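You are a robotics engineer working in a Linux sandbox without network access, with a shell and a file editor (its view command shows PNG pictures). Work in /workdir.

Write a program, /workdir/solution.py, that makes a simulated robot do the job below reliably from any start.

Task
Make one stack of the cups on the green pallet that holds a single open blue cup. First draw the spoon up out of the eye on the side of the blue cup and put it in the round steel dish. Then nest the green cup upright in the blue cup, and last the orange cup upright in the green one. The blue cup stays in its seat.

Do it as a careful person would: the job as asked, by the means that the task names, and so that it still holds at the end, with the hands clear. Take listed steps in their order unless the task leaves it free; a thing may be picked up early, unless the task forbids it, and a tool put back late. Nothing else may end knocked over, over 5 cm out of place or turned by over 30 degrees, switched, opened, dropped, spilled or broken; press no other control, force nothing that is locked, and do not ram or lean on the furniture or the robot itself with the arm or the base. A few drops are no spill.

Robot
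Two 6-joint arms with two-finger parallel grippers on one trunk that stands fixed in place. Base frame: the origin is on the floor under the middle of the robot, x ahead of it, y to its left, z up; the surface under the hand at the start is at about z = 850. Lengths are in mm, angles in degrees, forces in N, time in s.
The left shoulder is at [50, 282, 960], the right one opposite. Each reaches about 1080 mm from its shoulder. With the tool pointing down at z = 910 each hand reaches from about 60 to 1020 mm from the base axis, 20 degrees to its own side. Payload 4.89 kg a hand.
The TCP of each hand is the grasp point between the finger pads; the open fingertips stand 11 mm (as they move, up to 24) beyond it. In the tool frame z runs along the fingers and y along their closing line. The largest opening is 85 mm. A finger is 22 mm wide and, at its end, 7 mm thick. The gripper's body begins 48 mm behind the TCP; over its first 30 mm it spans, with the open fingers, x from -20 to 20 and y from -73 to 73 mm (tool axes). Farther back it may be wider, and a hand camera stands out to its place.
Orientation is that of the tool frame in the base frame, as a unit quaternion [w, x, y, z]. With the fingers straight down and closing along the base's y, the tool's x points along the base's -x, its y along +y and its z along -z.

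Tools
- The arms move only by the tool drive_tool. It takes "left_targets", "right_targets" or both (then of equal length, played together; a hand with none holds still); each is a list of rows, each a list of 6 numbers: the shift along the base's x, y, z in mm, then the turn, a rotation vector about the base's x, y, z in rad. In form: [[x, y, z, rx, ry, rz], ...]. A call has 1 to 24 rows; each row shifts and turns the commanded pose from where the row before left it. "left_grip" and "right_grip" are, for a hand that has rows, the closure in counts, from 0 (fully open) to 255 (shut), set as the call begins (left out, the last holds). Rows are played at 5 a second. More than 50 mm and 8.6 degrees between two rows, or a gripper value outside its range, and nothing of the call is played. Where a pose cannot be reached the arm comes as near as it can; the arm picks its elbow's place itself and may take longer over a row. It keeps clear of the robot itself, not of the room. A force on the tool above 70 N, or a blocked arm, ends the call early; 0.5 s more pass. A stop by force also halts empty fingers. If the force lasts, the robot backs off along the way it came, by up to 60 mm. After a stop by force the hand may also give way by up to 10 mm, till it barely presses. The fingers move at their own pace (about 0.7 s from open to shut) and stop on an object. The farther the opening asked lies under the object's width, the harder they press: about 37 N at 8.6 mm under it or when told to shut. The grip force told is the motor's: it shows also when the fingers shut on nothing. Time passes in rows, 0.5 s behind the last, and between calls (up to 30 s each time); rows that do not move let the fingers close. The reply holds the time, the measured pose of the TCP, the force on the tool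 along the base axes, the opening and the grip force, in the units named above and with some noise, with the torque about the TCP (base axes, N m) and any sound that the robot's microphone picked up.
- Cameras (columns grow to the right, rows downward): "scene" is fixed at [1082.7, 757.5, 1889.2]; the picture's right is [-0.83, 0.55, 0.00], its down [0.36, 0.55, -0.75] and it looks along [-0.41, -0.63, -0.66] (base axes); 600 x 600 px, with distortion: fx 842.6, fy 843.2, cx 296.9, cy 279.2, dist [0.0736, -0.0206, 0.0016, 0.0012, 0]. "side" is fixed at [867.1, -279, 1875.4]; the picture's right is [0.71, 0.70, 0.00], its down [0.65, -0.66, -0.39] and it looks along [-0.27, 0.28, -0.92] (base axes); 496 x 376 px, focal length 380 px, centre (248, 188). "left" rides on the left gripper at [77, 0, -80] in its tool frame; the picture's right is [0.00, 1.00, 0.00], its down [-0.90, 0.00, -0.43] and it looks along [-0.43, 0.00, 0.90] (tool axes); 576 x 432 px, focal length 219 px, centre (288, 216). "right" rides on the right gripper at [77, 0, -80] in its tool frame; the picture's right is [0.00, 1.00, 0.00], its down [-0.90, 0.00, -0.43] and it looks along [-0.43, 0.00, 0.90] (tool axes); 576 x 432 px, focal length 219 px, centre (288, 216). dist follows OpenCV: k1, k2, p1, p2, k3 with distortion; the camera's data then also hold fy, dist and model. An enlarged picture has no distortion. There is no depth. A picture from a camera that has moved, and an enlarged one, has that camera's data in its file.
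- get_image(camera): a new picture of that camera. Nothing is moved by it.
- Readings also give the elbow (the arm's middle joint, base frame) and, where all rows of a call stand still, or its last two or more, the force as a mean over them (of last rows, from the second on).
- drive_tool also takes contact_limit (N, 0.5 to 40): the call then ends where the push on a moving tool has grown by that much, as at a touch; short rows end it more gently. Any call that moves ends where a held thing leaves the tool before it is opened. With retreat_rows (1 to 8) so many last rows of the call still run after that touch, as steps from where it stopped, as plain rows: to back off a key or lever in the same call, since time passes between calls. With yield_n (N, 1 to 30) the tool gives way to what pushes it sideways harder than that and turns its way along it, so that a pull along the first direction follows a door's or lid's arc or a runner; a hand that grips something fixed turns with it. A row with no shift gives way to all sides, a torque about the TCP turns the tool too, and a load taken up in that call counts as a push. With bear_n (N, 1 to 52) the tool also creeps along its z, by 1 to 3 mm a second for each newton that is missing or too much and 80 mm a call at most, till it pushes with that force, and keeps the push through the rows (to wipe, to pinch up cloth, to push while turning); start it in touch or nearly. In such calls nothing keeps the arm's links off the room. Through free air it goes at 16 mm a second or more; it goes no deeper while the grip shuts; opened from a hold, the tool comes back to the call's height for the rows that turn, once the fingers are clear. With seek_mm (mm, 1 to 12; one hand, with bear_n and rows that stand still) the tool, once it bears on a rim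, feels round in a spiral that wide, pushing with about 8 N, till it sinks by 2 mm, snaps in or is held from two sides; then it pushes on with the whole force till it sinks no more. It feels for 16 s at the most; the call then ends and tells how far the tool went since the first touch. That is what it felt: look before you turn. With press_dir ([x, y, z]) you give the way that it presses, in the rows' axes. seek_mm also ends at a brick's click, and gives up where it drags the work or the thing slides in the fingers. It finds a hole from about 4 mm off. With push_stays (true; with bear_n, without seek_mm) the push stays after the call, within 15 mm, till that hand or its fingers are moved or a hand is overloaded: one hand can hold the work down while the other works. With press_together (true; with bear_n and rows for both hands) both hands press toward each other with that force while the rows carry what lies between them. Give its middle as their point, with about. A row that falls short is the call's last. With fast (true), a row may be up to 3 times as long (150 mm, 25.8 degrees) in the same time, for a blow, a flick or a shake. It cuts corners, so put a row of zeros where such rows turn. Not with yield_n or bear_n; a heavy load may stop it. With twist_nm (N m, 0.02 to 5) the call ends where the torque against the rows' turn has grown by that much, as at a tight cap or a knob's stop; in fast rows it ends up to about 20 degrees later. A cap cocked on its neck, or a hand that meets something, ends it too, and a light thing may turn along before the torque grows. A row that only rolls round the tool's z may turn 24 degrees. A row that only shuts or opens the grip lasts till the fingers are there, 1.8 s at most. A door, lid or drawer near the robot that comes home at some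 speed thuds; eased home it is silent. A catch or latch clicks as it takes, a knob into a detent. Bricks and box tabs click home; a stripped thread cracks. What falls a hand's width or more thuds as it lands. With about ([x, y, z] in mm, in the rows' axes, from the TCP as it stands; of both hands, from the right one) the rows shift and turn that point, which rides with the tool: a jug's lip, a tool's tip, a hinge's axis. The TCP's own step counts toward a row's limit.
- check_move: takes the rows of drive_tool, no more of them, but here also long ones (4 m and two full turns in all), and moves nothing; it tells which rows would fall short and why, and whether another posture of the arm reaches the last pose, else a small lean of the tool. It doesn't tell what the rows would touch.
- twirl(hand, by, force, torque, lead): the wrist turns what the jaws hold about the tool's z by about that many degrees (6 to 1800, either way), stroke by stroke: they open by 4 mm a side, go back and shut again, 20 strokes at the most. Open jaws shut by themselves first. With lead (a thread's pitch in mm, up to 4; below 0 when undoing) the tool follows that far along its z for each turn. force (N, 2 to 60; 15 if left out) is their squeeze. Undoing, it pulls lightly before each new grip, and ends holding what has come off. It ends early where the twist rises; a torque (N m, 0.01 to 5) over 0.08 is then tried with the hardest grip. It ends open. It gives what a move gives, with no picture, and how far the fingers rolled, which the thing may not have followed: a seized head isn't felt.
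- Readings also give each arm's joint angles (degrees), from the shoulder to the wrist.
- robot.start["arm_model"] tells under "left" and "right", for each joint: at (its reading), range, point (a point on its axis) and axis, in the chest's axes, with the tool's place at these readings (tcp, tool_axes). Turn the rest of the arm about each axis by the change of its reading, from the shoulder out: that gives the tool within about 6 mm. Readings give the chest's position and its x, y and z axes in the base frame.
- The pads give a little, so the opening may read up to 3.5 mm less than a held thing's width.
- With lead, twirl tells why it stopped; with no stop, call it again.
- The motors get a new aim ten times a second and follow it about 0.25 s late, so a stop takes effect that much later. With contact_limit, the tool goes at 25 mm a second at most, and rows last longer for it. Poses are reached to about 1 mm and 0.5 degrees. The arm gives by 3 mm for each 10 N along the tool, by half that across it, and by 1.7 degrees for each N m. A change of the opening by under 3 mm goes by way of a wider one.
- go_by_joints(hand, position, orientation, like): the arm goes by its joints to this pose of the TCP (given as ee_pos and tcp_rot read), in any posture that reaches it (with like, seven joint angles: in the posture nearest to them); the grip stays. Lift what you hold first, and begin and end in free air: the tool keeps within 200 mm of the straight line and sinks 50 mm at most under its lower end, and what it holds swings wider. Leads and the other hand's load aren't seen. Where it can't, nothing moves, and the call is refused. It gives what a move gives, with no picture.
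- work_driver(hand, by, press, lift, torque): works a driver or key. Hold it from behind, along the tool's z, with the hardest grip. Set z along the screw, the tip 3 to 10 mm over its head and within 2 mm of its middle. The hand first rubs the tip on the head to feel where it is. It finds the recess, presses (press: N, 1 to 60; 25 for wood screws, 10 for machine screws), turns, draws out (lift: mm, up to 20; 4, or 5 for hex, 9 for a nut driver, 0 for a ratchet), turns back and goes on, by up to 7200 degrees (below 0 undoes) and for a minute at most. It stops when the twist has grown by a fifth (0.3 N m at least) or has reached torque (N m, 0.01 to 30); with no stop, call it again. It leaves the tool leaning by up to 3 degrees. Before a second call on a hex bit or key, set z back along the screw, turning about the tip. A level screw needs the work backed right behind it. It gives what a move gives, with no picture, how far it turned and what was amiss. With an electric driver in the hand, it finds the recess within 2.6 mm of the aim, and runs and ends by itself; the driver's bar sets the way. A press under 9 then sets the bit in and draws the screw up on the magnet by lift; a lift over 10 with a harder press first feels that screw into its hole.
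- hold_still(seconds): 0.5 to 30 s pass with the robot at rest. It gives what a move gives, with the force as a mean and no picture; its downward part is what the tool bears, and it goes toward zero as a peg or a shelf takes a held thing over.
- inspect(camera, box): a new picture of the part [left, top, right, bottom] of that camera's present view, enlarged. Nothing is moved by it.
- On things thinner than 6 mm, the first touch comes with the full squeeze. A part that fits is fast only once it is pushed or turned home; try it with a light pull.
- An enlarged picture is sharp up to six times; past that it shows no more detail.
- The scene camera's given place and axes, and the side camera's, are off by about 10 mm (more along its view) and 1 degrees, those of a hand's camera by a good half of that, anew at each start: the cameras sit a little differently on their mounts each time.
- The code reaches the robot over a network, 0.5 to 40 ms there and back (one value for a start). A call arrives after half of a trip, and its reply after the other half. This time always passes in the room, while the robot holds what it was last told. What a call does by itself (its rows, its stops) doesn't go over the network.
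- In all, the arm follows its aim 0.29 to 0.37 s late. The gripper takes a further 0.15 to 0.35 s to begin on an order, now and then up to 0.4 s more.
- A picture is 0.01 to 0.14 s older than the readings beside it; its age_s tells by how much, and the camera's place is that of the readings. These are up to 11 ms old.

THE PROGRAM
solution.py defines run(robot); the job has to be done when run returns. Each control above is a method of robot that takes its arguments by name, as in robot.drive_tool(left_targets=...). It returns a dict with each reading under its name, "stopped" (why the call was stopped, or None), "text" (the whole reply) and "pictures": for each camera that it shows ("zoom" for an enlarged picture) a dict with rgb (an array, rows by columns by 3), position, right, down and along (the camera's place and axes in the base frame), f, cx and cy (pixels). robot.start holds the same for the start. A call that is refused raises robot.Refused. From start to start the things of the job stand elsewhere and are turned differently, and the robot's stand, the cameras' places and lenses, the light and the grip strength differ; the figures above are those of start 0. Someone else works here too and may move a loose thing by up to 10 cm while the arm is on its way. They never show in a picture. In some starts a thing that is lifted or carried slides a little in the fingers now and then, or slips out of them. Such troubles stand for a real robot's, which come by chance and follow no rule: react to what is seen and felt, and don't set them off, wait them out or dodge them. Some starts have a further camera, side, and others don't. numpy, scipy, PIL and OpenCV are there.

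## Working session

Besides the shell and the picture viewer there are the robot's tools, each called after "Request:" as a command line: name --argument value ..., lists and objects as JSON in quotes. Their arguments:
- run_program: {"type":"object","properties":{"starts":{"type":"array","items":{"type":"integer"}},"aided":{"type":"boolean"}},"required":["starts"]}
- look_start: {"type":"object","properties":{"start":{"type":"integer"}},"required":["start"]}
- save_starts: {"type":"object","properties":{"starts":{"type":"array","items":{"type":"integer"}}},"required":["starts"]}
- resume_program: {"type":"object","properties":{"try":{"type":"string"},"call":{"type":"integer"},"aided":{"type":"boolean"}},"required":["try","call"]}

Start 0 reads:
time: 0.0
left_ee_pos: [500.1, 253.0, 1232.0]
left_tcp_rot: [0.0, 0.0, 1.0, 0.0]
left_wrist_force: [0.2, 0.1, -0.1]
left_torque: [-0.02, 0.0, -0.01]
left_gripper_width: 85.2
left_grasp_force: 0.0
left_joint angles: [4.2, -4.1, 0.0, 80.8, 76.7, 90.0, 4.2]
left_elbow: [30.3, 413.8, 1385.9]
right_ee_pos: [431.6, -196.1, 1262.6]
right_tcp_rot: [0.0, 0.0, 1.0, 0.0]
right_wrist_force: [0.1, 0.2, 0.0]
right_torque: [-0.02, 0.01, 0.02]
right_gripper_width: 85.4
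right_grasp_force: 0.0
right_joint angles: [13.1, -8.0, 0.0, 79.6, 71.6, 90.0, 13.1]
right_elbow: [-1.1, -424.8, 1379.8]
chest position: [-0.1, -0.1, 960.0]
chest axes: [[1.0, -0.0002, 0.0], [0.0002, 1.0, 0.0], [0.0, 0.0, 1.0]]
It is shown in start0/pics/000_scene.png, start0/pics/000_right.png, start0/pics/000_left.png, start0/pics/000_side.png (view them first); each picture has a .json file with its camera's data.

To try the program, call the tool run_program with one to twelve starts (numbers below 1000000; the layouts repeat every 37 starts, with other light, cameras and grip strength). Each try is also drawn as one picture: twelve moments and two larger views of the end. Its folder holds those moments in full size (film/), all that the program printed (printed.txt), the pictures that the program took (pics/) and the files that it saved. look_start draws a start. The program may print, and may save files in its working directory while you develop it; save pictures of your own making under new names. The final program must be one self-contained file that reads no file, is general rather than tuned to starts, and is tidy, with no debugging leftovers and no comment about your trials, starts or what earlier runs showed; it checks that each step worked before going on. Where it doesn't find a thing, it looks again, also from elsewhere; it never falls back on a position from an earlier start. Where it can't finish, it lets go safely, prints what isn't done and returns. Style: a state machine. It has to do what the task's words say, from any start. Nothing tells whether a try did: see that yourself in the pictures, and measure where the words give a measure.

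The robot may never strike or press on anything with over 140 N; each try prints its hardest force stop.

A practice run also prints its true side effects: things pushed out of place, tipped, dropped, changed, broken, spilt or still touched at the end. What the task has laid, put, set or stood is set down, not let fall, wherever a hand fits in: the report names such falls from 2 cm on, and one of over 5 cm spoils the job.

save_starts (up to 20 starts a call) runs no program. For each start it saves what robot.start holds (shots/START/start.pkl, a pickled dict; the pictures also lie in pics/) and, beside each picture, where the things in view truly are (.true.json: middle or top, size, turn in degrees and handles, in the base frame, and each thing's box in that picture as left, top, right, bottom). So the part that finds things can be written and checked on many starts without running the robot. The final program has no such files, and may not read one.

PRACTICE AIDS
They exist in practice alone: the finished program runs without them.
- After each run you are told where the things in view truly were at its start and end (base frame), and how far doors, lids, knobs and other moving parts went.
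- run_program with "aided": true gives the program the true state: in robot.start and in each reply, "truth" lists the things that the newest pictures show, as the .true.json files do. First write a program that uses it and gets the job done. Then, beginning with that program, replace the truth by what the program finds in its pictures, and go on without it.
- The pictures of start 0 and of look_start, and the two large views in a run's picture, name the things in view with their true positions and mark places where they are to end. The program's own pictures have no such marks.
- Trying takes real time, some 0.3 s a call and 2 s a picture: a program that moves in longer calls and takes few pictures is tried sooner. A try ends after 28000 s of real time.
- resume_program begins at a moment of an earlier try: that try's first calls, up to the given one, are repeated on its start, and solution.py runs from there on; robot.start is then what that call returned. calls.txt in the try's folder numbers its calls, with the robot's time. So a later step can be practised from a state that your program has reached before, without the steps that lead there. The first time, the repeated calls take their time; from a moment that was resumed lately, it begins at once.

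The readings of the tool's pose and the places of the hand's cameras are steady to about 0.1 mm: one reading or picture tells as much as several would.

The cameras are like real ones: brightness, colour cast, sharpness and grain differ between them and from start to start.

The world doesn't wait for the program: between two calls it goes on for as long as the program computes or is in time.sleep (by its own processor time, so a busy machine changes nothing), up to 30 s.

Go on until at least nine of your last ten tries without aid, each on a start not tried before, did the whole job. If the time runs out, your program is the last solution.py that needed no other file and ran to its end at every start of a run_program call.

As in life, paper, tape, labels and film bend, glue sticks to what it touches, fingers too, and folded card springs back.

```bash
cd /workdir; ls -laR . | head -60; nproc; free -g; python3 -c "import numpy, scipy, cv2, PIL, sys; print(sys.version, numpy.__version__, scipy.__version__, cv2.__version__, PIL.__version__)"; for f in start0/pics/*.json; do echo $f; cat $f; echo; done
```

```text
.:
total 16
drwxr-xr-x  4 agent agent 4096 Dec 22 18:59 .
drwxr-xr-x 22 root  root  4096 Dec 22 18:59 ..
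drwxr-xr-x  2 agent agent 4096 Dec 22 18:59 pics
drwxr-xr-x  3 agent agent 4096 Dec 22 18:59 start0

./pics:
total 8
drwxr-xr-x 2 agent agent 4096 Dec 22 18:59 .
drwxr-xr-x 4 agent agent 4096 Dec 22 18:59 ..

./start0:
total 12
drwxr-xr-x 3 agent agent 4096 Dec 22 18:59 .
drwxr-xr-x 4 agent agent 4096 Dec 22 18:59 ..
drwxr-xr-x 2 agent agent 4096 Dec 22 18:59 pics

./start0/pics:
total 1272
drwxr-xr-x 2 agent agent   4096 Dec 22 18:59 .
drwxr-xr-x 3 agent agent   4096 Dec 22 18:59 ..
-rw-r--r-- 1 agent agent    193 Jan  1  1970 000_left.json
-rw-r--r-- 1 agent agent 280423 Jan  1  1970 000_left.png
-rw-r--r-- 1 agent agent    196 Jan  1  1970 000_right.json
-rw-r--r-- 1 agent agent 307878 Jan  1  1970 000_right.png
-rw-r--r-- 1 agent agent    274 Jan  1  1970 000_scene.json
-rw-r--r-- 1 agent agent 426996 Jan  1  1970 000_scene.png
-rw-r--r-- 1 agent agent    195 Jan  1  1970 000_side.json
-rw-r--r-- 1 agent agent 250667 Jan  1  1970 000_side.png
2
               total        used        free      shared  buff/cache   available
Mem:               3           0           3           0           0           3
Swap:              0           0           0
3.13.15 (main, Aug  5 2026, 12:25:43) [GCC 15.3.0] 2.3.5 1.16.1 4.12.0 12.3.0
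start0/pics/000_left.json
{"position": [423.2, 252.5, 1312.0], "right": [-0.0009, 1.0, -0.0013], "down": [0.9024, 0.0014, 0.431], "along": [0.431, -0.0007, -0.9024], "f": 218.6, "cx": 288.0, "cy": 216.0, "age_s": 0.113}
start0/pics/000_right.json
{"position": [355.2, -196.7, 1342.7], "right": [-0.0008, 1.0, -0.0012], "down": [0.9024, 0.0012, 0.4309], "along": [0.4309, -0.0008, -0.9024], "f": 218.6, "cx": 288.0, "cy": 216.0, "age_s": 0.123}
start0/pics/000_scene.json
{"position": [1082.7, 757.5, 1889.2], "right": [-0.8344, 0.5512, 0.0], "down": [0.3636, 0.5505, -0.7515], "along": [-0.4142, -0.627, -0.6597], "f": 842.6, "cx": 296.9, "cy": 279.2, "fy": 843.2, "dist": [0.0736, -0.0206, 0.0016, 0.0012, 0], "model": "radial", "age_s": 0.103}
start0/pics/000_side.json
{"position": [867.1, -279.0, 1875.4], "right": [0.7145, 0.6997, 0.0], "down": [0.6452, -0.6588, -0.387], "along": [-0.2707, 0.2765, -0.9221], "f": 380.0, "cx": 248.0, "cy": 188.0, "age_s": 0.129}
```

View /workdir/start0/pics/000_scene.png

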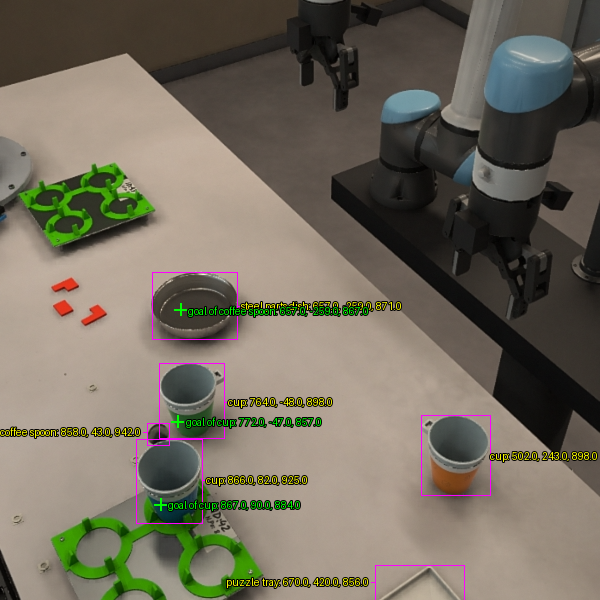

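View /workdir/start0/pics/000_right.png

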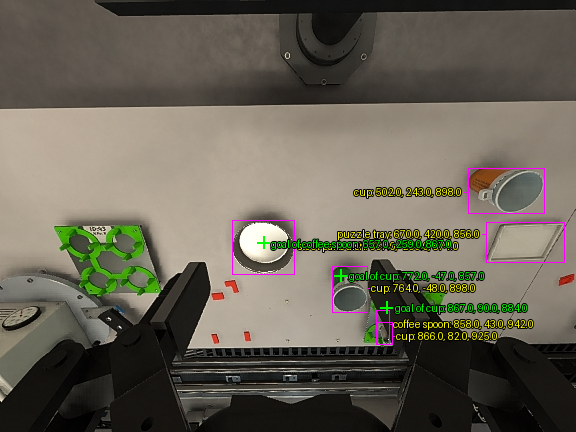

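View /workdir/start0/pics/000_left.png

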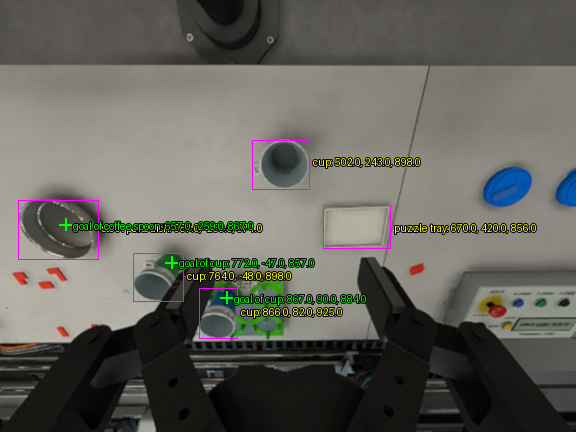

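View /workdir/start0/pics/000_side.png

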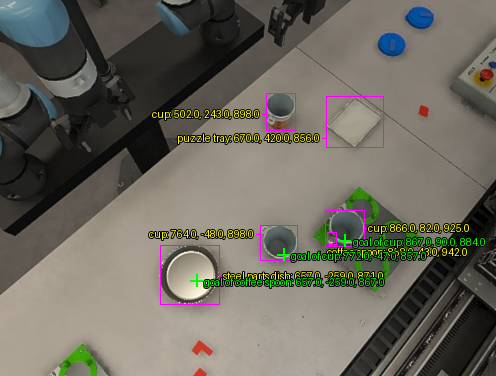

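Request:
save_starts --starts '[0,1,2,3,4,5,6,7,8,9,10,11,12,13,14,15,16,17,18,19]'

```text
shots/0: start.pkl, pics/000_scene.true.json, pics/000_right.true.json, pics/000_left.true.json, pics/000_side.true.json
shots/1: start.pkl, pics/000_scene.true.json, pics/000_right.true.json, pics/000_left.true.json, pics/000_side.true.json
shots/2: start.pkl, pics/000_scene.true.json, pics/000_right.true.json, pics/000_left.true.json, pics/000_side.true.json
shots/3: start.pkl, pics/000_scene.true.json, pics/000_right.true.json, pics/000_left.true.json, pics/000_side.true.json
shots/4: start.pkl, pics/000_scene.true.json, pics/000_right.true.json, pics/000_left.true.json, pics/000_side.true.json
shots/5: start.pkl, pics/000_scene.true.json, pics/000_right.true.json, pics/000_left.true.json, pics/000_side.true.json
shots/6: start.pkl, pics/000_scene.true.json, pics/000_right.true.json, pics/000_left.true.json, pics/000_side.true.json
shots/7: start.pkl, pics/000_scene.true.json, pics/000_right.true.json, pics/000_left.true.json, pics/000_side.true.json
shots/8: start.pkl, pics/000_scene.true.json, pics/000_right.true.json, pics/000_left.true.json, pics/000_side.true.json
shots/9: start.pkl, pics/000_scene.true.json, pics/000_right.true.json, pics/000_left.true.json, pics/000_side.true.json
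shots/10: start.pkl, pics/000_scene.true.json, pics/000_right.true.json, pics/000_left.true.json, pics/000_side.true.json
shots/11: start.pkl, pics/000_scene.true.json, pics/000_right.true.json, pics/000_left.true.json, pics/000_side.true.json
shots/12: start.pkl, pics/000_scene.true.json, pics/000_right.true.json, pics/000_left.true.json, pics/000_side.true.json
shots/13: start.pkl, pics/000_scene.true.json, pics/000_right.true.json, pics/000_left.true.json, pics/000_side.true.json
shots/14: start.pkl, pics/000_scene.true.json, pics/000_right.true.json, pics/000_left.true.json, pics/000_side.true.json
shots/15: start.pkl, pics/000_scene.true.json, pics/000_right.true.json, pics/000_left.true.json, pics/000_side.true.json
shots/16: start.pkl, pics/000_scene.true.json, pics/000_right.true.json, pics/000_left.true.json, pics/000_side.true.json
shots/17: start.pkl, pics/000_scene.true.json, pics/000_right.true.json, pics/000_left.true.json, pics/000_side.true.json
shots/18: start.pkl, pics/000_scene.true.json, pics/000_right.true.json, pics/000_left.true.json, pics/000_side.true.json
shots/19: start.pkl, pics/000_scene.true.json, pics/000_right.true.json, pics/000_left.true.json, pics/000_side.true.json
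```

```bash
cd /workdir; ls -R shots/0; cat shots/0/pics/000_scene.true.json; echo; cat shots/0/pics/000_left.true.json; echo; python3 -c "
import pickle
d=pickle.load(open('shots/0/start.pkl','rb'))
for k,v in d.items():
    if k=='pictures':
        for c,p in v.items():
            print(c,{kk:(vv.shape if kk=='rgb' else vv) for kk,vv in p.items()})
    else: print(k,':',v)
"
```

```text
shots/0:
pics
start.pkl

shots/0/pics:
000_left.json
000_left.png
000_left.true.json
000_right.json
000_right.png
000_right.true.json
000_scene.json
000_scene.png
000_scene.true.json
000_side.json
000_side.png
000_side.true.json
{"time_s": 0.0, "things": [{"name": "coffee spoon", "centre": [858.0, 43.0, 942.0], "size": [113.0, 30.0, 19.0], "yaw": -24.0, "tilt": 90, "foot_top_z": [886.0, 999.0], "box": [147, 423, 169, 445]}, {"name": "steel parts dish", "centre": [657.0, -259.0, 871.0], "size": [150.0, 146.0, 42.0], "yaw": 36.0, "tilt": 0, "foot_top_z": [850.0, 892.0], "box": [152, 272, 237, 339]}, {"name": "cup", "centre": [764.0, -48.0, 898.0], "size": [99.0, 82.0, 95.0], "yaw": -177.0, "tilt": 0, "foot_top_z": [850.0, 945.0], "box": [159, 363, 224, 438]}, {"name": "cup", "centre": [866.0, 82.0, 925.0], "size": [99.0, 82.0, 95.0], "yaw": -100.0, "tilt": 0, "foot_top_z": [877.0, 973.0], "box": [136, 439, 202, 523]}, {"name": "cup", "centre": [502.0, 243.0, 898.0], "size": [99.0, 82.0, 95.0], "yaw": -79.0, "tilt": 0, "foot_top_z": [850.0, 945.0], "box": [421, 415, 490, 495]}, {"name": "puzzle tray", "centre": [670.0, 420.0, 856.0], "size": [150.0, 110.0, 12.0], "yaw": -88.0, "tilt": 0, "foot_top_z": [850.0, 862.0], "box": [375, 565, 464, 603]}]}
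{"time_s": 0.0, "things": [{"name": "coffee spoon", "centre": [858.0, 43.0, 942.0], "size": [113.0, 30.0, 19.0], "yaw": -24.0, "tilt": 90, "foot_top_z": [886.0, 999.0]}, {"name": "steel parts dish", "centre": [657.0, -259.0, 871.0], "size": [150.0, 146.0, 42.0], "yaw": 36.0, "tilt": 0, "foot_top_z": [850.0, 892.0], "box": [18, 200, 98, 259]}, {"name": "cup", "centre": [764.0, -48.0, 898.0], "size": [99.0, 82.0, 95.0], "yaw": -177.0, "tilt": 0, "foot_top_z": [850.0, 945.0], "box": [133, 253, 183, 301]}, {"name": "cup", "centre": [866.0, 82.0, 925.0], "size": [99.0, 82.0, 95.0], "yaw": -100.0, "tilt": 0, "foot_top_z": [877.0, 973.0], "box": [199, 288, 237, 338]}, {"name": "cup", "centre": [502.0, 243.0, 898.0], "size": [99.0, 82.0, 95.0], "yaw": -79.0, "tilt": 0, "foot_top_z": [850.0, 945.0], "box": [252, 140, 309, 189]}, {"name": "puzzle tray", "centre": [670.0, 420.0, 856.0], "size": [150.0, 110.0, 12.0], "yaw": -88.0, "tilt": 0, "foot_top_z": [850.0, 862.0], "box": [323, 205, 390, 248]}]}
stopped : None
text : time: 0.0
left_ee_pos: [500.1, 253.0, 1232.0]
left_tcp_rot: [0.0, 0.0, 1.0, 0.0]
left_wrist_force: [0.2, 0.1, -0.1]
left_torque: [-0.02, 0.0, -0.01]
left_gripper_width: 85.2
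left_grasp_force: 0.0
left_joint angles: [4.2, -4.1, 0.0, 80.8, 76.7, 90.0, 4.2]
left_elbow: [30.3, 413.8, 1385.9]
right_ee_pos: [431.6, -196.1, 1262.6]
right_tcp_rot: [0.0, 0.0, 1.0, 0.0]
right_wrist_force: [0.1, 0.2, 0.0]
right_torque: [-0.02, 0.01, 0.02]
right_gripper_width: 85.4
right_grasp_force: 0.0
right_joint angles: [13.1, -8.0, 0.0, 79.6, 71.6, 90.0, 13.1]
right_elbow: [-1.1, -424.8, 1379.8]
chest position: [-0.1, -0.1, 960.0]
chest axes: [[1.0, -0.0002, 0.0], [0.0002, 1.0, 0.0], [0.0, 0.0, 1.0]]
time : 0.0
left_ee_pos : [500.1, 253.0, 1232.0]
left_tcp_rot : [0.0, 0.0, 1.0, 0.0]
left_wrist_force : [0.2, 0.1, -0.1]
left_torque : [-0.02, 0.0, -0.01]
left_gripper_width : 85.2
left_grasp_force : 0.0
left_joint angles : [4.2, -4.1, 0.0, 80.8, 76.7, 90.0, 4.2]
left_elbow : [30.3, 413.8, 1385.9]
right_ee_pos : [431.6, -196.1, 1262.6]
right_tcp_rot : [0.0, 0.0, 1.0, 0.0]
right_wrist_force : [0.1, 0.2, 0.0]
right_torque : [-0.02, 0.01, 0.02]
right_gripper_width : 85.4
right_grasp_force : 0.0
right_joint angles : [13.1, -8.0, 0.0, 79.6, 71.6, 90.0, 13.1]
right_elbow : [-1.1, -424.8, 1379.8]
chest position : [-0.1, -0.1, 960.0]
chest axes : [[1.0, -0.0002, 0.0], [0.0002, 1.0, 0.0], [0.0, 0.0, 1.0]]
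scene {'position': array([1082.7,  757.5, 1889.2]), 'right': array([-0.8344,  0.5512,  0.    ]), 'down': array([ 0.3636,  0.5505, -0.7515]), 'along': array([-0.4142, -0.627 , -0.6597]), 'f': 842.6, 'cx': 296.9, 'cy': 279.2, 'fy': 843.2, 'dist': array([ 0.0736, -0.0206,  0.0016,  0.0012,  0.    ]), 'model': 'radial', 'age_s': 0.103, 'rgb': (600, 600, 3)}
right {'position': array([ 355.2, -196.7, 1342.7]), 'right': array([-8.0e-04,  1.0e+00, -1.2e-03]), 'down': array([0.9024, 0.0012, 0.4309]), 'along': array([ 4.309e-01, -8.000e-04, -9.024e-01]), 'f': 218.6, 'cx': 288.0, 'cy': 216.0, 'age_s': 0.123, 'rgb': (432, 576, 3)}
left {'position': array([ 423.2,  252.5, 1312. ]), 'right': array([-9.0e-04,  1.0e+00, -1.3e-03]), 'down': array([0.9024, 0.0014, 0.431 ]), 'along': array([ 4.310e-01, -7.000e-04, -9.024e-01]), 'f': 218.6, 'cx': 288.0, 'cy': 216.0, 'age_s': 0.113, 'rgb': (432, 576, 3)}
side {'position': array([ 867.1, -279. , 1875.4]), 'right': array([0.7145, 0.6997, 0.    ]), 'down': array([ 0.6452, -0.6588, -0.387 ]), 'along': array([-0.2707,  0.2765, -0.9221]), 'f': 380.0, 'cx': 248.0, 'cy': 188.0, 'age_s': 0.129, 'rgb': (376, 496, 3)}
arm_model : {'left': {'at': [4.22, -4.08, 0.0, 80.78, 76.69, 89.99, 4.21], 'range': [[-170.0, 170.0], [-95.0, 112.0], [0.0, 0.0], [2.0, 164.0], [-66.0, 273.0], [-170.0, 170.0], [-175.0, 175.0]], 'point': [[60.0, 420.0, 0.0], [49.8, 282.4, 0.0], [49.8, 282.4, 0.0], [29.3, 415.2, 423.9], [409.7, 387.2, 514.1], [400.4, 260.5, 514.1], [500.1, 253.2, 414.1]], 'axis': [[0.0, 0.0, -1.0], [0.0736, 0.9973, 0.0], [0.0, 0.0, 0.0], [0.0736, 0.9973, 0.0], [-0.0736, -0.9973, 0.0], [0.9973, -0.0736, 0.0], [0.0, 0.0001, 1.0]], 'slides': [False, False, False, False, False, False, False], 'tcp': [500.1, 253.1, 272.1], 'tool_axes': [[-1.0, 0.0002, 0.0], [0.0002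, 1.0, -0.0001], [0.0, -0.0001, -1.0]]}, 'right': {'at': [13.08, -8.02, 0.0, 79.62, 71.62, 90.0, 13.09], 'range': [[-170.0, 170.0], [-95.0, 112.0], [0.0, 0.0], [2.0, 164.0], [-66.0, 273.0], [-170.0, 170.0], [-175.0, 175.0]], 'point': [[60.0, -420.0, 0.0], [28.8, -285.6, 0.0], [28.8, -285.6, 0.0], [0.7, -426.6, 420.8], [363.0, -342.4, 544.5], [334.3, -218.7, 544.5], [431.7, -196.1, 444.6]], 'axis': [[0.0, 0.0, 1.0], [-0.2262, 0.9741, 0.0], [0.0, 0.0, 0.0], [-0.2262, 0.9741, 0.0], [0.2262, -0.9741, 0.0], [-0.9741, -0.2262, -0.0002], [0.0002, 0.0001, -1.0]], 'slides': [False, False, False, False, False, False, False], 'tcp': [431.7, -196.1, 302.5], 'tool_axes': [[-1.0, 0.0003, -0.0002], [0.0003, 1.0, 0.0001], [0.0002, 0.0001, -1.0]]}}
```

```bash
cd /workdir; cat > summ.py <<'E'
import pickle,json,glob,os,sys
for s in sorted(int(x) for x in os.listdir('shots')):
    d=pickle.load(open(f'shots/{s}/start.pkl','rb'))
    th={}
    for f in glob.glob(f'shots/{s}/pics/*.true.json'):
        for t in json.load(open(f))['things']:
            th[(t['name'],tuple(t['centre']))]=t
    print(s, d['left_ee_pos'], d['right_ee_pos'], {c:(p['rgb'].shape[:2],p['f'], p.get('model')) for c,p in d['pictures'].items()}, d['pictures']['scene']['position'])
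    for k,t in th.items():
        print('    ',t['name'],t['centre'],t['size'],t['yaw'],t['tilt'],t['foot_top_z'])
E
python3 summ.py
```

```text
0 [500.1, 253.0, 1232.0] [431.6, -196.1, 1262.6] {'scene': ((600, 600), 842.6, 'radial'), 'right': ((432, 576), 218.6, None), 'left': ((432, 576), 218.6, None), 'side': ((376, 496), 380.0, None)} [1082.7  757.5 1889.2]
     coffee spoon [858.0, 43.0, 942.0] [113.0, 30.0, 19.0] -24.0 90 [886.0, 999.0]
     steel parts dish [657.0, -259.0, 871.0] [150.0, 146.0, 42.0] 36.0 0 [850.0, 892.0]
     cup [764.0, -48.0, 898.0] [99.0, 82.0, 95.0] -177.0 0 [850.0, 945.0]
     cup [866.0, 82.0, 925.0] [99.0, 82.0, 95.0] -100.0 0 [877.0, 973.0]
     cup [502.0, 243.0, 898.0] [99.0, 82.0, 95.0] -79.0 0 [850.0, 945.0]
     puzzle tray [670.0, 420.0, 856.0] [150.0, 110.0, 12.0] -88.0 0 [850.0, 862.0]
1 [468.1, 76.4, 1197.2] [430.2, -359.2, 1291.4] {'scene': ((600, 600), 676.2, 'radial'), 'right': ((432, 576), 218.6, None), 'left': ((432, 576), 218.6, None), 'side': ((376, 496), 403.8, None)} [1090.6  441.6 1690.4]
     coffee spoon [844.0, -140.0, 942.0] [113.0, 30.0, 19.0] -24.0 90 [886.0, 999.0]
     steel parts dish [845.0, -337.0, 871.0] [150.0, 146.0, 42.0] -13.0 0 [850.0, 892.0]
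     cup [497.0, -266.0, 898.0] [99.0, 82.0, 95.0] 24.0 0 [850.0, 945.0]
     cup [852.0, -101.0, 925.0] [99.0, 82.0, 95.0] -100.0 0 [877.0, 973.0]
     cup [598.0, 174.0, 898.0] [99.0, 82.0, 95.0] -150.0 0 [850.0, 945.0]
2 [381.0, 73.8, 1279.4] [458.9, -406.2, 1224.3] {'scene': ((600, 600), 645.9, 'radial'), 'right': ((432, 576), 218.6, None), 'left': ((432, 576), 218.6, None), 'side': ((376, 496), 371.0, None)} [1036.9  229.6 1659.5]
     coffee spoon [894.0, -115.0, 942.0] [113.0, 30.0, 19.0] -24.0 90 [886.0, 999.0]
     steel parts dish [603.0, -447.0, 871.0] [150.0, 146.0, 42.0] 171.0 0 [850.0, 892.0]
     cup [483.0, -157.0, 898.0] [99.0, 82.0, 95.0] 172.0 0 [850.0, 945.0]
     cup [902.0, -76.0, 925.0] [99.0, 82.0, 95.0] -100.0 0 [877.0, 973.0]
     cup [444.0, -6.0, 898.0] [99.0, 82.0, 95.0] -116.0 0 [850.0, 945.0]
3 [437.4, 183.5, 1226.0] [441.0, -175.0, 1227.6] {'scene': ((600, 600), 727.0, 'radial'), 'right': ((432, 576), 218.6, None), 'left': ((432, 576), 218.6, None), 'side': ((376, 496), 400.4, None)} [ 774.1  654.8 1621.8]
     coffee spoon [679.0, -7.0, 942.0] [113.0, 30.0, 19.0] -24.0 90 [886.0, 999.0]
     steel parts dish [446.0, -271.0, 871.0] [150.0, 146.0, 42.0] -67.0 0 [850.0, 892.0]
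     cup [362.0, 17.0, 898.0] [99.0, 82.0, 95.0] -21.0 0 [850.0, 945.0]
     cup [687.0, 32.0, 925.0] [99.0, 82.0, 95.0] -100.0 0 [877.0, 973.0]
     cup [412.0, 367.0, 898.0] [99.0, 82.0, 95.0] 112.0 0 [850.0, 945.0]
     puzzle tray [570.0, 370.0, 856.0] [150.0, 110.0, 12.0] -88.0 0 [850.0, 862.0]
4 [520.0, 209.1, 1214.9] [362.8, -137.5, 1278.4] {'scene': ((600, 600), 503.7, 'radial'), 'right': ((432, 576), 218.6, None), 'left': ((432, 576), 218.6, None), 'side': ((376, 496), 357.9, None)} [ 623.1 -642.6 1683.1]
     coffee spoon [794.0, 31.0, 942.0] [113.0, 30.0, 19.0] -24.0 90 [886.0, 999.0]
     steel parts dish [460.0, -295.0, 871.0] [150.0, 146.0, 42.0] -53.0 0 [850.0, 892.0]
     cup [455.0, -20.0, 898.0] [99.0, 82.0, 95.0] 75.0 0 [850.0, 945.0]
     cup [802.0, 70.0, 925.0] [99.0, 82.0, 95.0] -100.0 0 [877.0, 973.0]
     cup [495.0, 180.0, 898.0] [99.0, 82.0, 95.0] 146.0 0 [850.0, 945.0]
     puzzle tray [570.0, 470.0, 856.0] [150.0, 110.0, 12.0] -88.0 0 [850.0, 862.0]
5 [463.7, 99.5, 1210.2] [431.7, -357.5, 1268.4] {'scene': ((600, 600), 593.9, 'radial'), 'right': ((432, 576), 218.6, None), 'left': ((432, 576), 218.6, None), 'side': ((376, 496), 313.6, None)} [1056.2 -362.3 1751.9]
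     coffee spoon [844.0, -58.0, 942.0] [113.0, 30.0, 19.0] -24.0 90 [886.0, 999.0]
     steel parts dish [707.0, -340.0, 871.0] [150.0, 146.0, 42.0] 59.0 0 [850.0, 892.0]
     cup [479.0, -256.0, 898.0] [99.0, 82.0, 95.0] 92.0 0 [850.0, 945.0]
     cup [852.0, -19.0, 925.0] [99.0, 82.0, 95.0] -100.0 0 [877.0, 973.0]
     cup [471.0, 2.0, 898.0] [99.0, 82.0, 95.0] -154.0 0 [850.0, 945.0]
6 [442.1, 171.9, 1214.1] [495.8, -261.9, 1198.0] {'scene': ((600, 600), 842.6, 'radial'), 'right': ((432, 576), 218.6, None), 'left': ((432, 576), 218.6, None), 'side': ((376, 496), 419.5, None)} [1274.  -286.9 1911.9]
     coffee spoon [746.0, 43.0, 942.0] [113.0, 30.0, 19.0] -24.0 90 [886.0, 999.0]
     steel parts dish [460.0, -255.0, 871.0] [150.0, 146.0, 42.0] 30.0 0 [850.0, 892.0]
     cup [461.0, -36.0, 898.0] [99.0, 82.0, 95.0] 111.0 0 [850.0, 945.0]
     cup [754.0, 82.0, 925.0] [99.0, 82.0, 95.0] -100.0 0 [877.0, 973.0]
     cup [414.0, 182.0, 898.0] [99.0, 82.0, 95.0] -172.0 0 [850.0, 945.0]
     L-shaped puzzle piece [700.0, -364.0, 853.0] [45.0, 31.0, 6.0] -172.0 0 [850.0, 856.0]
     puzzle tile [737.0, -409.0, 853.0] [34.0, 24.0, 6.0] -84.0 0 [850.0, 856.0]
7 [385.9, 39.8, 1194.8] [385.0, -276.7, 1285.6] {'scene': ((600, 600), 617.9, 'radial'), 'right': ((432, 576), 218.6, None), 'left': ((432, 576), 218.6, None), 'side': ((376, 496), 453.2, None)} [ 787.9  364.5 1666.1]
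     coffee spoon [844.0, -100.0, 942.0] [113.0, 30.0, 19.0] -24.0 90 [886.0, 999.0]
     steel parts dish [550.0, -366.0, 871.0] [150.0, 146.0, 42.0] -37.0 0 [850.0, 892.0]
     cup [617.0, -149.0, 898.0] [99.0, 82.0, 95.0] 75.0 0 [850.0, 945.0]
     cup [852.0, -61.0, 925.0] [99.0, 82.0, 95.0] -100.0 0 [877.0, 973.0]
     cup [396.0, -8.0, 898.0] [99.0, 82.0, 95.0] 16.0 0 [850.0, 945.0]
8 [376.9, 91.4, 1267.9] [341.5, -184.5, 1290.9] {'scene': ((600, 600), 763.9, 'radial'), 'right': ((432, 576), 218.6, None), 'left': ((432, 576), 218.6, None), 'side': ((376, 496), 416.2, None)} [ 701.3  490.1 1661. ]
     coffee spoon [673.0, -6.0, 943.0] [113.0, 30.0, 19.0] -97.0 87 [886.0, 999.0]
     steel parts dish [523.0, -446.0, 871.0] [150.0, 146.0, 42.0] 94.0 0 [850.0, 892.0]
     cup [625.0, -187.0, 898.0] [99.0, 82.0, 95.0] 126.0 0 [850.0, 945.0]
     cup [680.0, 32.0, 925.0] [99.0, 82.0, 95.0] -100.0 0 [877.0, 973.0]
     cup [389.0, 173.0, 898.0] [99.0, 82.0, 95.0] 36.0 0 [850.0, 945.0]
9 [491.6, 268.8, 1195.4] [513.3, -225.3, 1184.3] {'scene': ((600, 600), 639.6, 'radial'), 'right': ((432, 576), 218.6, None), 'left': ((432, 576), 218.6, None), 'side': ((376, 496), 458.5, None)} [1033.2 -168.1 1718.7]
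     coffee spoon [773.0, 43.0, 942.0] [113.0, 30.0, 19.0] -24.0 90 [886.0, 999.0]
     steel parts dish [625.0, -227.0, 871.0] [150.0, 146.0, 42.0] 176.0 0 [850.0, 892.0]
     cup [450.0, 26.0, 898.0] [99.0, 82.0, 95.0] -38.0 0 [850.0, 945.0]
     cup [781.0, 82.0, 925.0] [99.0, 82.0, 95.0] -100.0 0 [877.0, 973.0]
     cup [451.0, 197.0, 898.0] [99.0, 82.0, 95.0] 55.0 0 [850.0, 945.0]
     puzzle tray [620.0, 420.0, 856.0] [150.0, 110.0, 12.0] -88.0 0 [850.0, 862.0]
     L-shaped puzzle piece [728.0, -364.0, 853.0] [45.0, 31.0, 6.0] -172.0 0 [850.0, 856.0]
10 [536.2, 277.0, 1193.9] [369.2, -119.9, 1267.3] {'scene': ((600, 600), 842.6, 'radial'), 'right': ((432, 576), 218.6, None), 'left': ((432, 576), 218.6, None), 'side': ((376, 496), 406.6, None)} [ 889.1 -802.  1895.4]
     coffee spoon [844.0, 75.0, 942.0] [113.0, 30.0, 19.0] -24.0 90 [886.0, 999.0]
     steel parts dish [804.0, -42.0, 873.0] [150.0, 146.0, 42.0] 7.0 2 [848.0, 897.0]
     cup [375.0, 105.0, 898.0] [99.0, 82.0, 95.0] 81.0 0 [850.0, 945.0]
     cup [852.0, 114.0, 925.0] [99.0, 82.0, 95.0] -100.0 0 [877.0, 973.0]
     cup [543.0, 190.0, 898.0] [99.0, 82.0, 95.0] 47.0 0 [850.0, 945.0]
     puzzle tray [620.0, 370.0, 856.0] [150.0, 110.0, 12.0] -88.0 0 [850.0, 862.0]
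11 [366.3, 127.5, 1268.2] [475.9, -296.1, 1244.5] {'scene': ((600, 600), 713.7, 'radial'), 'right': ((432, 576), 218.6, None), 'left': ((432, 576), 218.6, None), 'side': ((376, 496), 371.1, None)} [1106.2  391.  1558.6]
     coffee spoon [842.0, -94.0, 943.0] [113.0, 30.0, 19.0] -38.0 89 [886.0, 1000.0]
     steel parts dish [626.0, -303.0, 871.0] [150.0, 146.0, 42.0] -160.0 0 [850.0, 892.0]
     cup [701.0, -67.0, 898.0] [99.0, 82.0, 95.0] 93.0 0 [850.0, 945.0]
     cup [849.0, -55.0, 926.0] [99.0, 82.0, 95.0] -100.0 0 [878.0, 974.0]
     cup [638.0, 166.0, 898.0] [99.0, 82.0, 95.0] 165.0 0 [850.0, 945.0]
12 [382.4, 66.5, 1225.5] [543.6, -343.4, 1210.3] {'scene': ((600, 600), 675.4, 'radial'), 'right': ((432, 576), 218.6, None), 'left': ((432, 576), 218.6, None), 'side': ((376, 496), 400.1, None)} [ 855.   423.6 1749.2]
     coffee spoon [794.0, -104.0, 942.0] [113.0, 30.0, 19.0] -24.0 90 [886.0, 999.0]
     steel parts dish [726.0, -320.0, 871.0] [150.0, 146.0, 42.0] -177.0 0 [850.0, 892.0]
     cup [539.0, -124.0, 898.0] [99.0, 82.0, 95.0] 76.0 0 [850.0, 945.0]
     cup [802.0, -65.0, 925.0] [99.0, 82.0, 95.0] -100.0 0 [877.0, 973.0]
     cup [416.0, 181.0, 898.0] [99.0, 82.0, 95.0] 32.0 0 [850.0, 945.0]
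     L-shaped puzzle piece [749.0, -511.0, 853.0] [45.0, 31.0, 6.0] -172.0 0 [850.0, 856.0]
13 [367.5, 124.3, 1271.3] [410.6, -237.6, 1282.6] {'scene': ((600, 600), 620.7, 'radial'), 'right': ((432, 576), 218.6, None), 'left': ((432, 576), 218.6, None), 'side': ((376, 496), 516.5, None)} [ 939.8  281.  1811.6]
     coffee spoon [852.0, -7.0, 942.0] [113.0, 30.0, 19.0] -24.0 90 [886.0, 999.0]
     steel parts dish [438.0, -319.0, 871.0] [150.0, 146.0, 42.0] 41.0 0 [850.0, 892.0]
     cup [464.0, -82.0, 898.0] [99.0, 82.0, 95.0] 48.0 0 [850.0, 945.0]
     cup [860.0, 32.0, 925.0] [99.0, 82.0, 95.0] -100.0 0 [877.0, 973.0]
     cup [488.0, 275.0, 898.0] [99.0, 82.0, 95.0] -169.0 0 [850.0, 945.0]
14 [379.5, 80.8, 1223.9] [489.4, -273.3, 1241.6] {'scene': ((600, 600), 644.8, 'radial'), 'right': ((432, 576), 218.6, None), 'left': ((432, 576), 218.6, None), 'side': ((376, 496), 516.5, None)} [ 993.6 -345.7 1712.1]
     coffee spoon [794.0, -82.0, 942.0] [113.0, 30.0, 19.0] -24.0 90 [886.0, 999.0]
     steel parts dish [426.0, -337.0, 871.0] [150.0, 146.0, 42.0] 38.0 0 [850.0, 892.0]
     cup [741.0, -208.0, 898.0] [99.0, 82.0, 95.0] -41.0 0 [850.0, 945.0]
     cup [802.0, -43.0, 925.0] [99.0, 82.0, 95.0] -100.0 0 [877.0, 973.0]
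     cup [640.0, 95.0, 898.0] [99.0, 82.0, 95.0] -73.0 0 [850.0, 945.0]
15 [446.9, 158.8, 1231.6] [431.8, -196.0, 1243.5] {'scene': ((600, 600), 578.0, 'radial'), 'right': ((432, 576), 218.6, None), 'left': ((432, 576), 218.6, None), 'side': ((376, 496), 416.2, None)} [ 878.7   40.3 1751.2]
     coffee spoon [658.0, 43.0, 942.0] [113.0, 30.0, 19.0] -24.0 90 [886.0, 999.0]
     steel parts dish [347.0, -299.0, 871.0] [150.0, 146.0, 42.0] 57.0 0 [850.0, 892.0]
     cup [287.0, -52.0, 898.0] [99.0, 82.0, 95.0] 57.0 0 [850.0, 945.0]
     cup [666.0, 82.0, 925.0] [99.0, 82.0, 95.0] -100.0 0 [877.0, 973.0]
     cup [326.0, 151.0, 898.0] [99.0, 82.0, 95.0] -17.0 0 [850.0, 945.0]
     cup pallet [724.0, 144.0, 875.0] [203.0, 213.0, 51.0] -90.0 0 [850.0, 901.0]
16 [356.5, 152.5, 1283.1] [515.9, -219.4, 1221.5] {'scene': ((600, 600), 706.5, 'radial'), 'right': ((432, 576), 218.6, None), 'left': ((432, 576), 218.6, None), 'side': ((376, 496), 516.5, None)} [ 934.8  221.7 1764.4]
     coffee spoon [741.0, -7.0, 942.0] [113.0, 30.0, 19.0] -24.0 90 [886.0, 999.0]
     steel parts dish [515.0, -302.0, 871.0] [150.0, 146.0, 42.0] -143.0 0 [850.0, 892.0]
     cup [472.0, -3.0, 898.0] [99.0, 82.0, 95.0] 165.0 0 [850.0, 945.0]
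     cup [749.0, 32.0, 925.0] [99.0, 82.0, 95.0] -100.0 0 [877.0, 973.0]
     cup [338.0, 173.0, 898.0] [99.0, 82.0, 95.0] 158.0 0 [850.0, 945.0]
17 [422.6, 215.4, 1273.6] [460.0, -115.7, 1188.7] {'scene': ((600, 600), 579.5, 'radial'), 'right': ((432, 576), 218.6, None), 'left': ((432, 576), 218.6, None), 'side': ((376, 496), 394.7, None)} [ 493.3  648.8 1516.2]
     coffee spoon [784.0, 93.0, 942.0] [113.0, 30.0, 19.0] -24.0 90 [886.0, 999.0]
     steel parts dish [459.0, -274.0, 871.0] [150.0, 146.0, 42.0] 13.0 0 [850.0, 892.0]
     cup [661.0, 69.0, 898.0] [99.0, 82.0, 95.0] -168.0 0 [850.0, 945.0]
     cup [792.0, 132.0, 925.0] [99.0, 82.0, 95.0] -100.0 0 [877.0, 973.0]
     cup [332.0, 164.0, 898.0] [99.0, 82.0, 95.0] -175.0 0 [850.0, 945.0]
18 [388.1, 9.2, 1278.8] [465.8, -383.2, 1190.0] {'scene': ((600, 600), 674.9, 'radial'), 'right': ((432, 576), 218.6, None), 'left': ((432, 576), 218.6, None), 'side': ((376, 496), 383.7, None)} [1185.1  -76.1 1615.4]
     coffee spoon [794.0, -83.0, 942.0] [113.0, 30.0, 19.0] -24.0 90 [886.0, 999.0]
     steel parts dish [665.0, -340.0, 871.0] [150.0, 146.0, 42.0] -47.0 0 [850.0, 892.0]
     cup [497.0, -307.0, 898.0] [99.0, 82.0, 95.0] 95.0 0 [850.0, 945.0]
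     cup [802.0, -44.0, 925.0] [99.0, 82.0, 95.0] -100.0 0 [877.0, 973.0]
     cup [431.0, 35.0, 898.0] [99.0, 82.0, 95.0] -164.0 0 [850.0, 945.0]
     cup pallet [600.0, -655.0, 875.0] [203.0, 213.0, 51.0] -90.0 0 [850.0, 901.0]
     L-shaped puzzle piece [749.0, -490.0, 853.0] [45.0, 31.0, 6.0] -172.0 0 [850.0, 856.0]
19 [386.4, 36.3, 1219.6] [474.8, -407.1, 1240.9] {'scene': ((600, 600), 578.7, 'radial'), 'right': ((432, 576), 218.6, None), 'left': ((432, 576), 218.6, None), 'side': ((376, 496), 336.4, None)} [ 702.3  364.4 1653.4]
     coffee spoon [844.0, -137.0, 942.0] [113.0, 30.0, 19.0] -24.0 90 [886.0, 999.0]
     steel parts dish [476.0, -381.0, 871.0] [150.0, 146.0, 42.0] -92.0 0 [850.0, 892.0]
     cup [506.0, -162.0, 898.0] [99.0, 82.0, 95.0] -49.0 0 [850.0, 945.0]
     cup [852.0, -98.0, 925.0] [99.0, 82.0, 95.0] -100.0 0 [877.0, 973.0]
     cup [439.0, -3.0, 898.0] [99.0, 82.0, 95.0] -43.0 0 [850.0, 945.0]
```

```bash
cd /workdir; cat > mont.py <<'E'
import pickle,sys,numpy as np,cv2
cam=sys.argv[1]; ss=[int(x) for x in sys.argv[3:]]
ims=[]
for s in ss:
    d=pickle.load(open(f'shots/{s}/start.pkl','rb'))
    im=d['pictures'][cam]['rgb'][:,:,::-1].copy()
    t=np.zeros((600,600,3),np.uint8) if cam=='scene' else np.zeros((432,576,3),np.uint8)
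    sc=min(t.shape[0]/im.shape[0],t.shape[1]/im.shape[1])
    im=cv2.resize(im,(int(im.shape[1]*sc),int(im.shape[0]*sc)))
    t[:im.shape[0],:im.shape[1]]=im
    cv2.putText(t,str(s),(5,25),0,0.9,(0,255,255),2)
    ims.append(t)
while len(ims)%3: ims.append(ims[0]*0)
cv2.imwrite(sys.argv[2],np.vstack([np.hstack(ims[i:i+3]) for i in range(0,len(ims),3)]))
E
mkdir -p v; python3 mont.py scene v/m1.png 0 1 2 3 4 5;  python3 mont.py scene v/m2.png 6 7 8 9 10 11; python3 mont.py left v/m3.png 0 1 2 3 4 5 6 7 8
```

```text
(no output)
```

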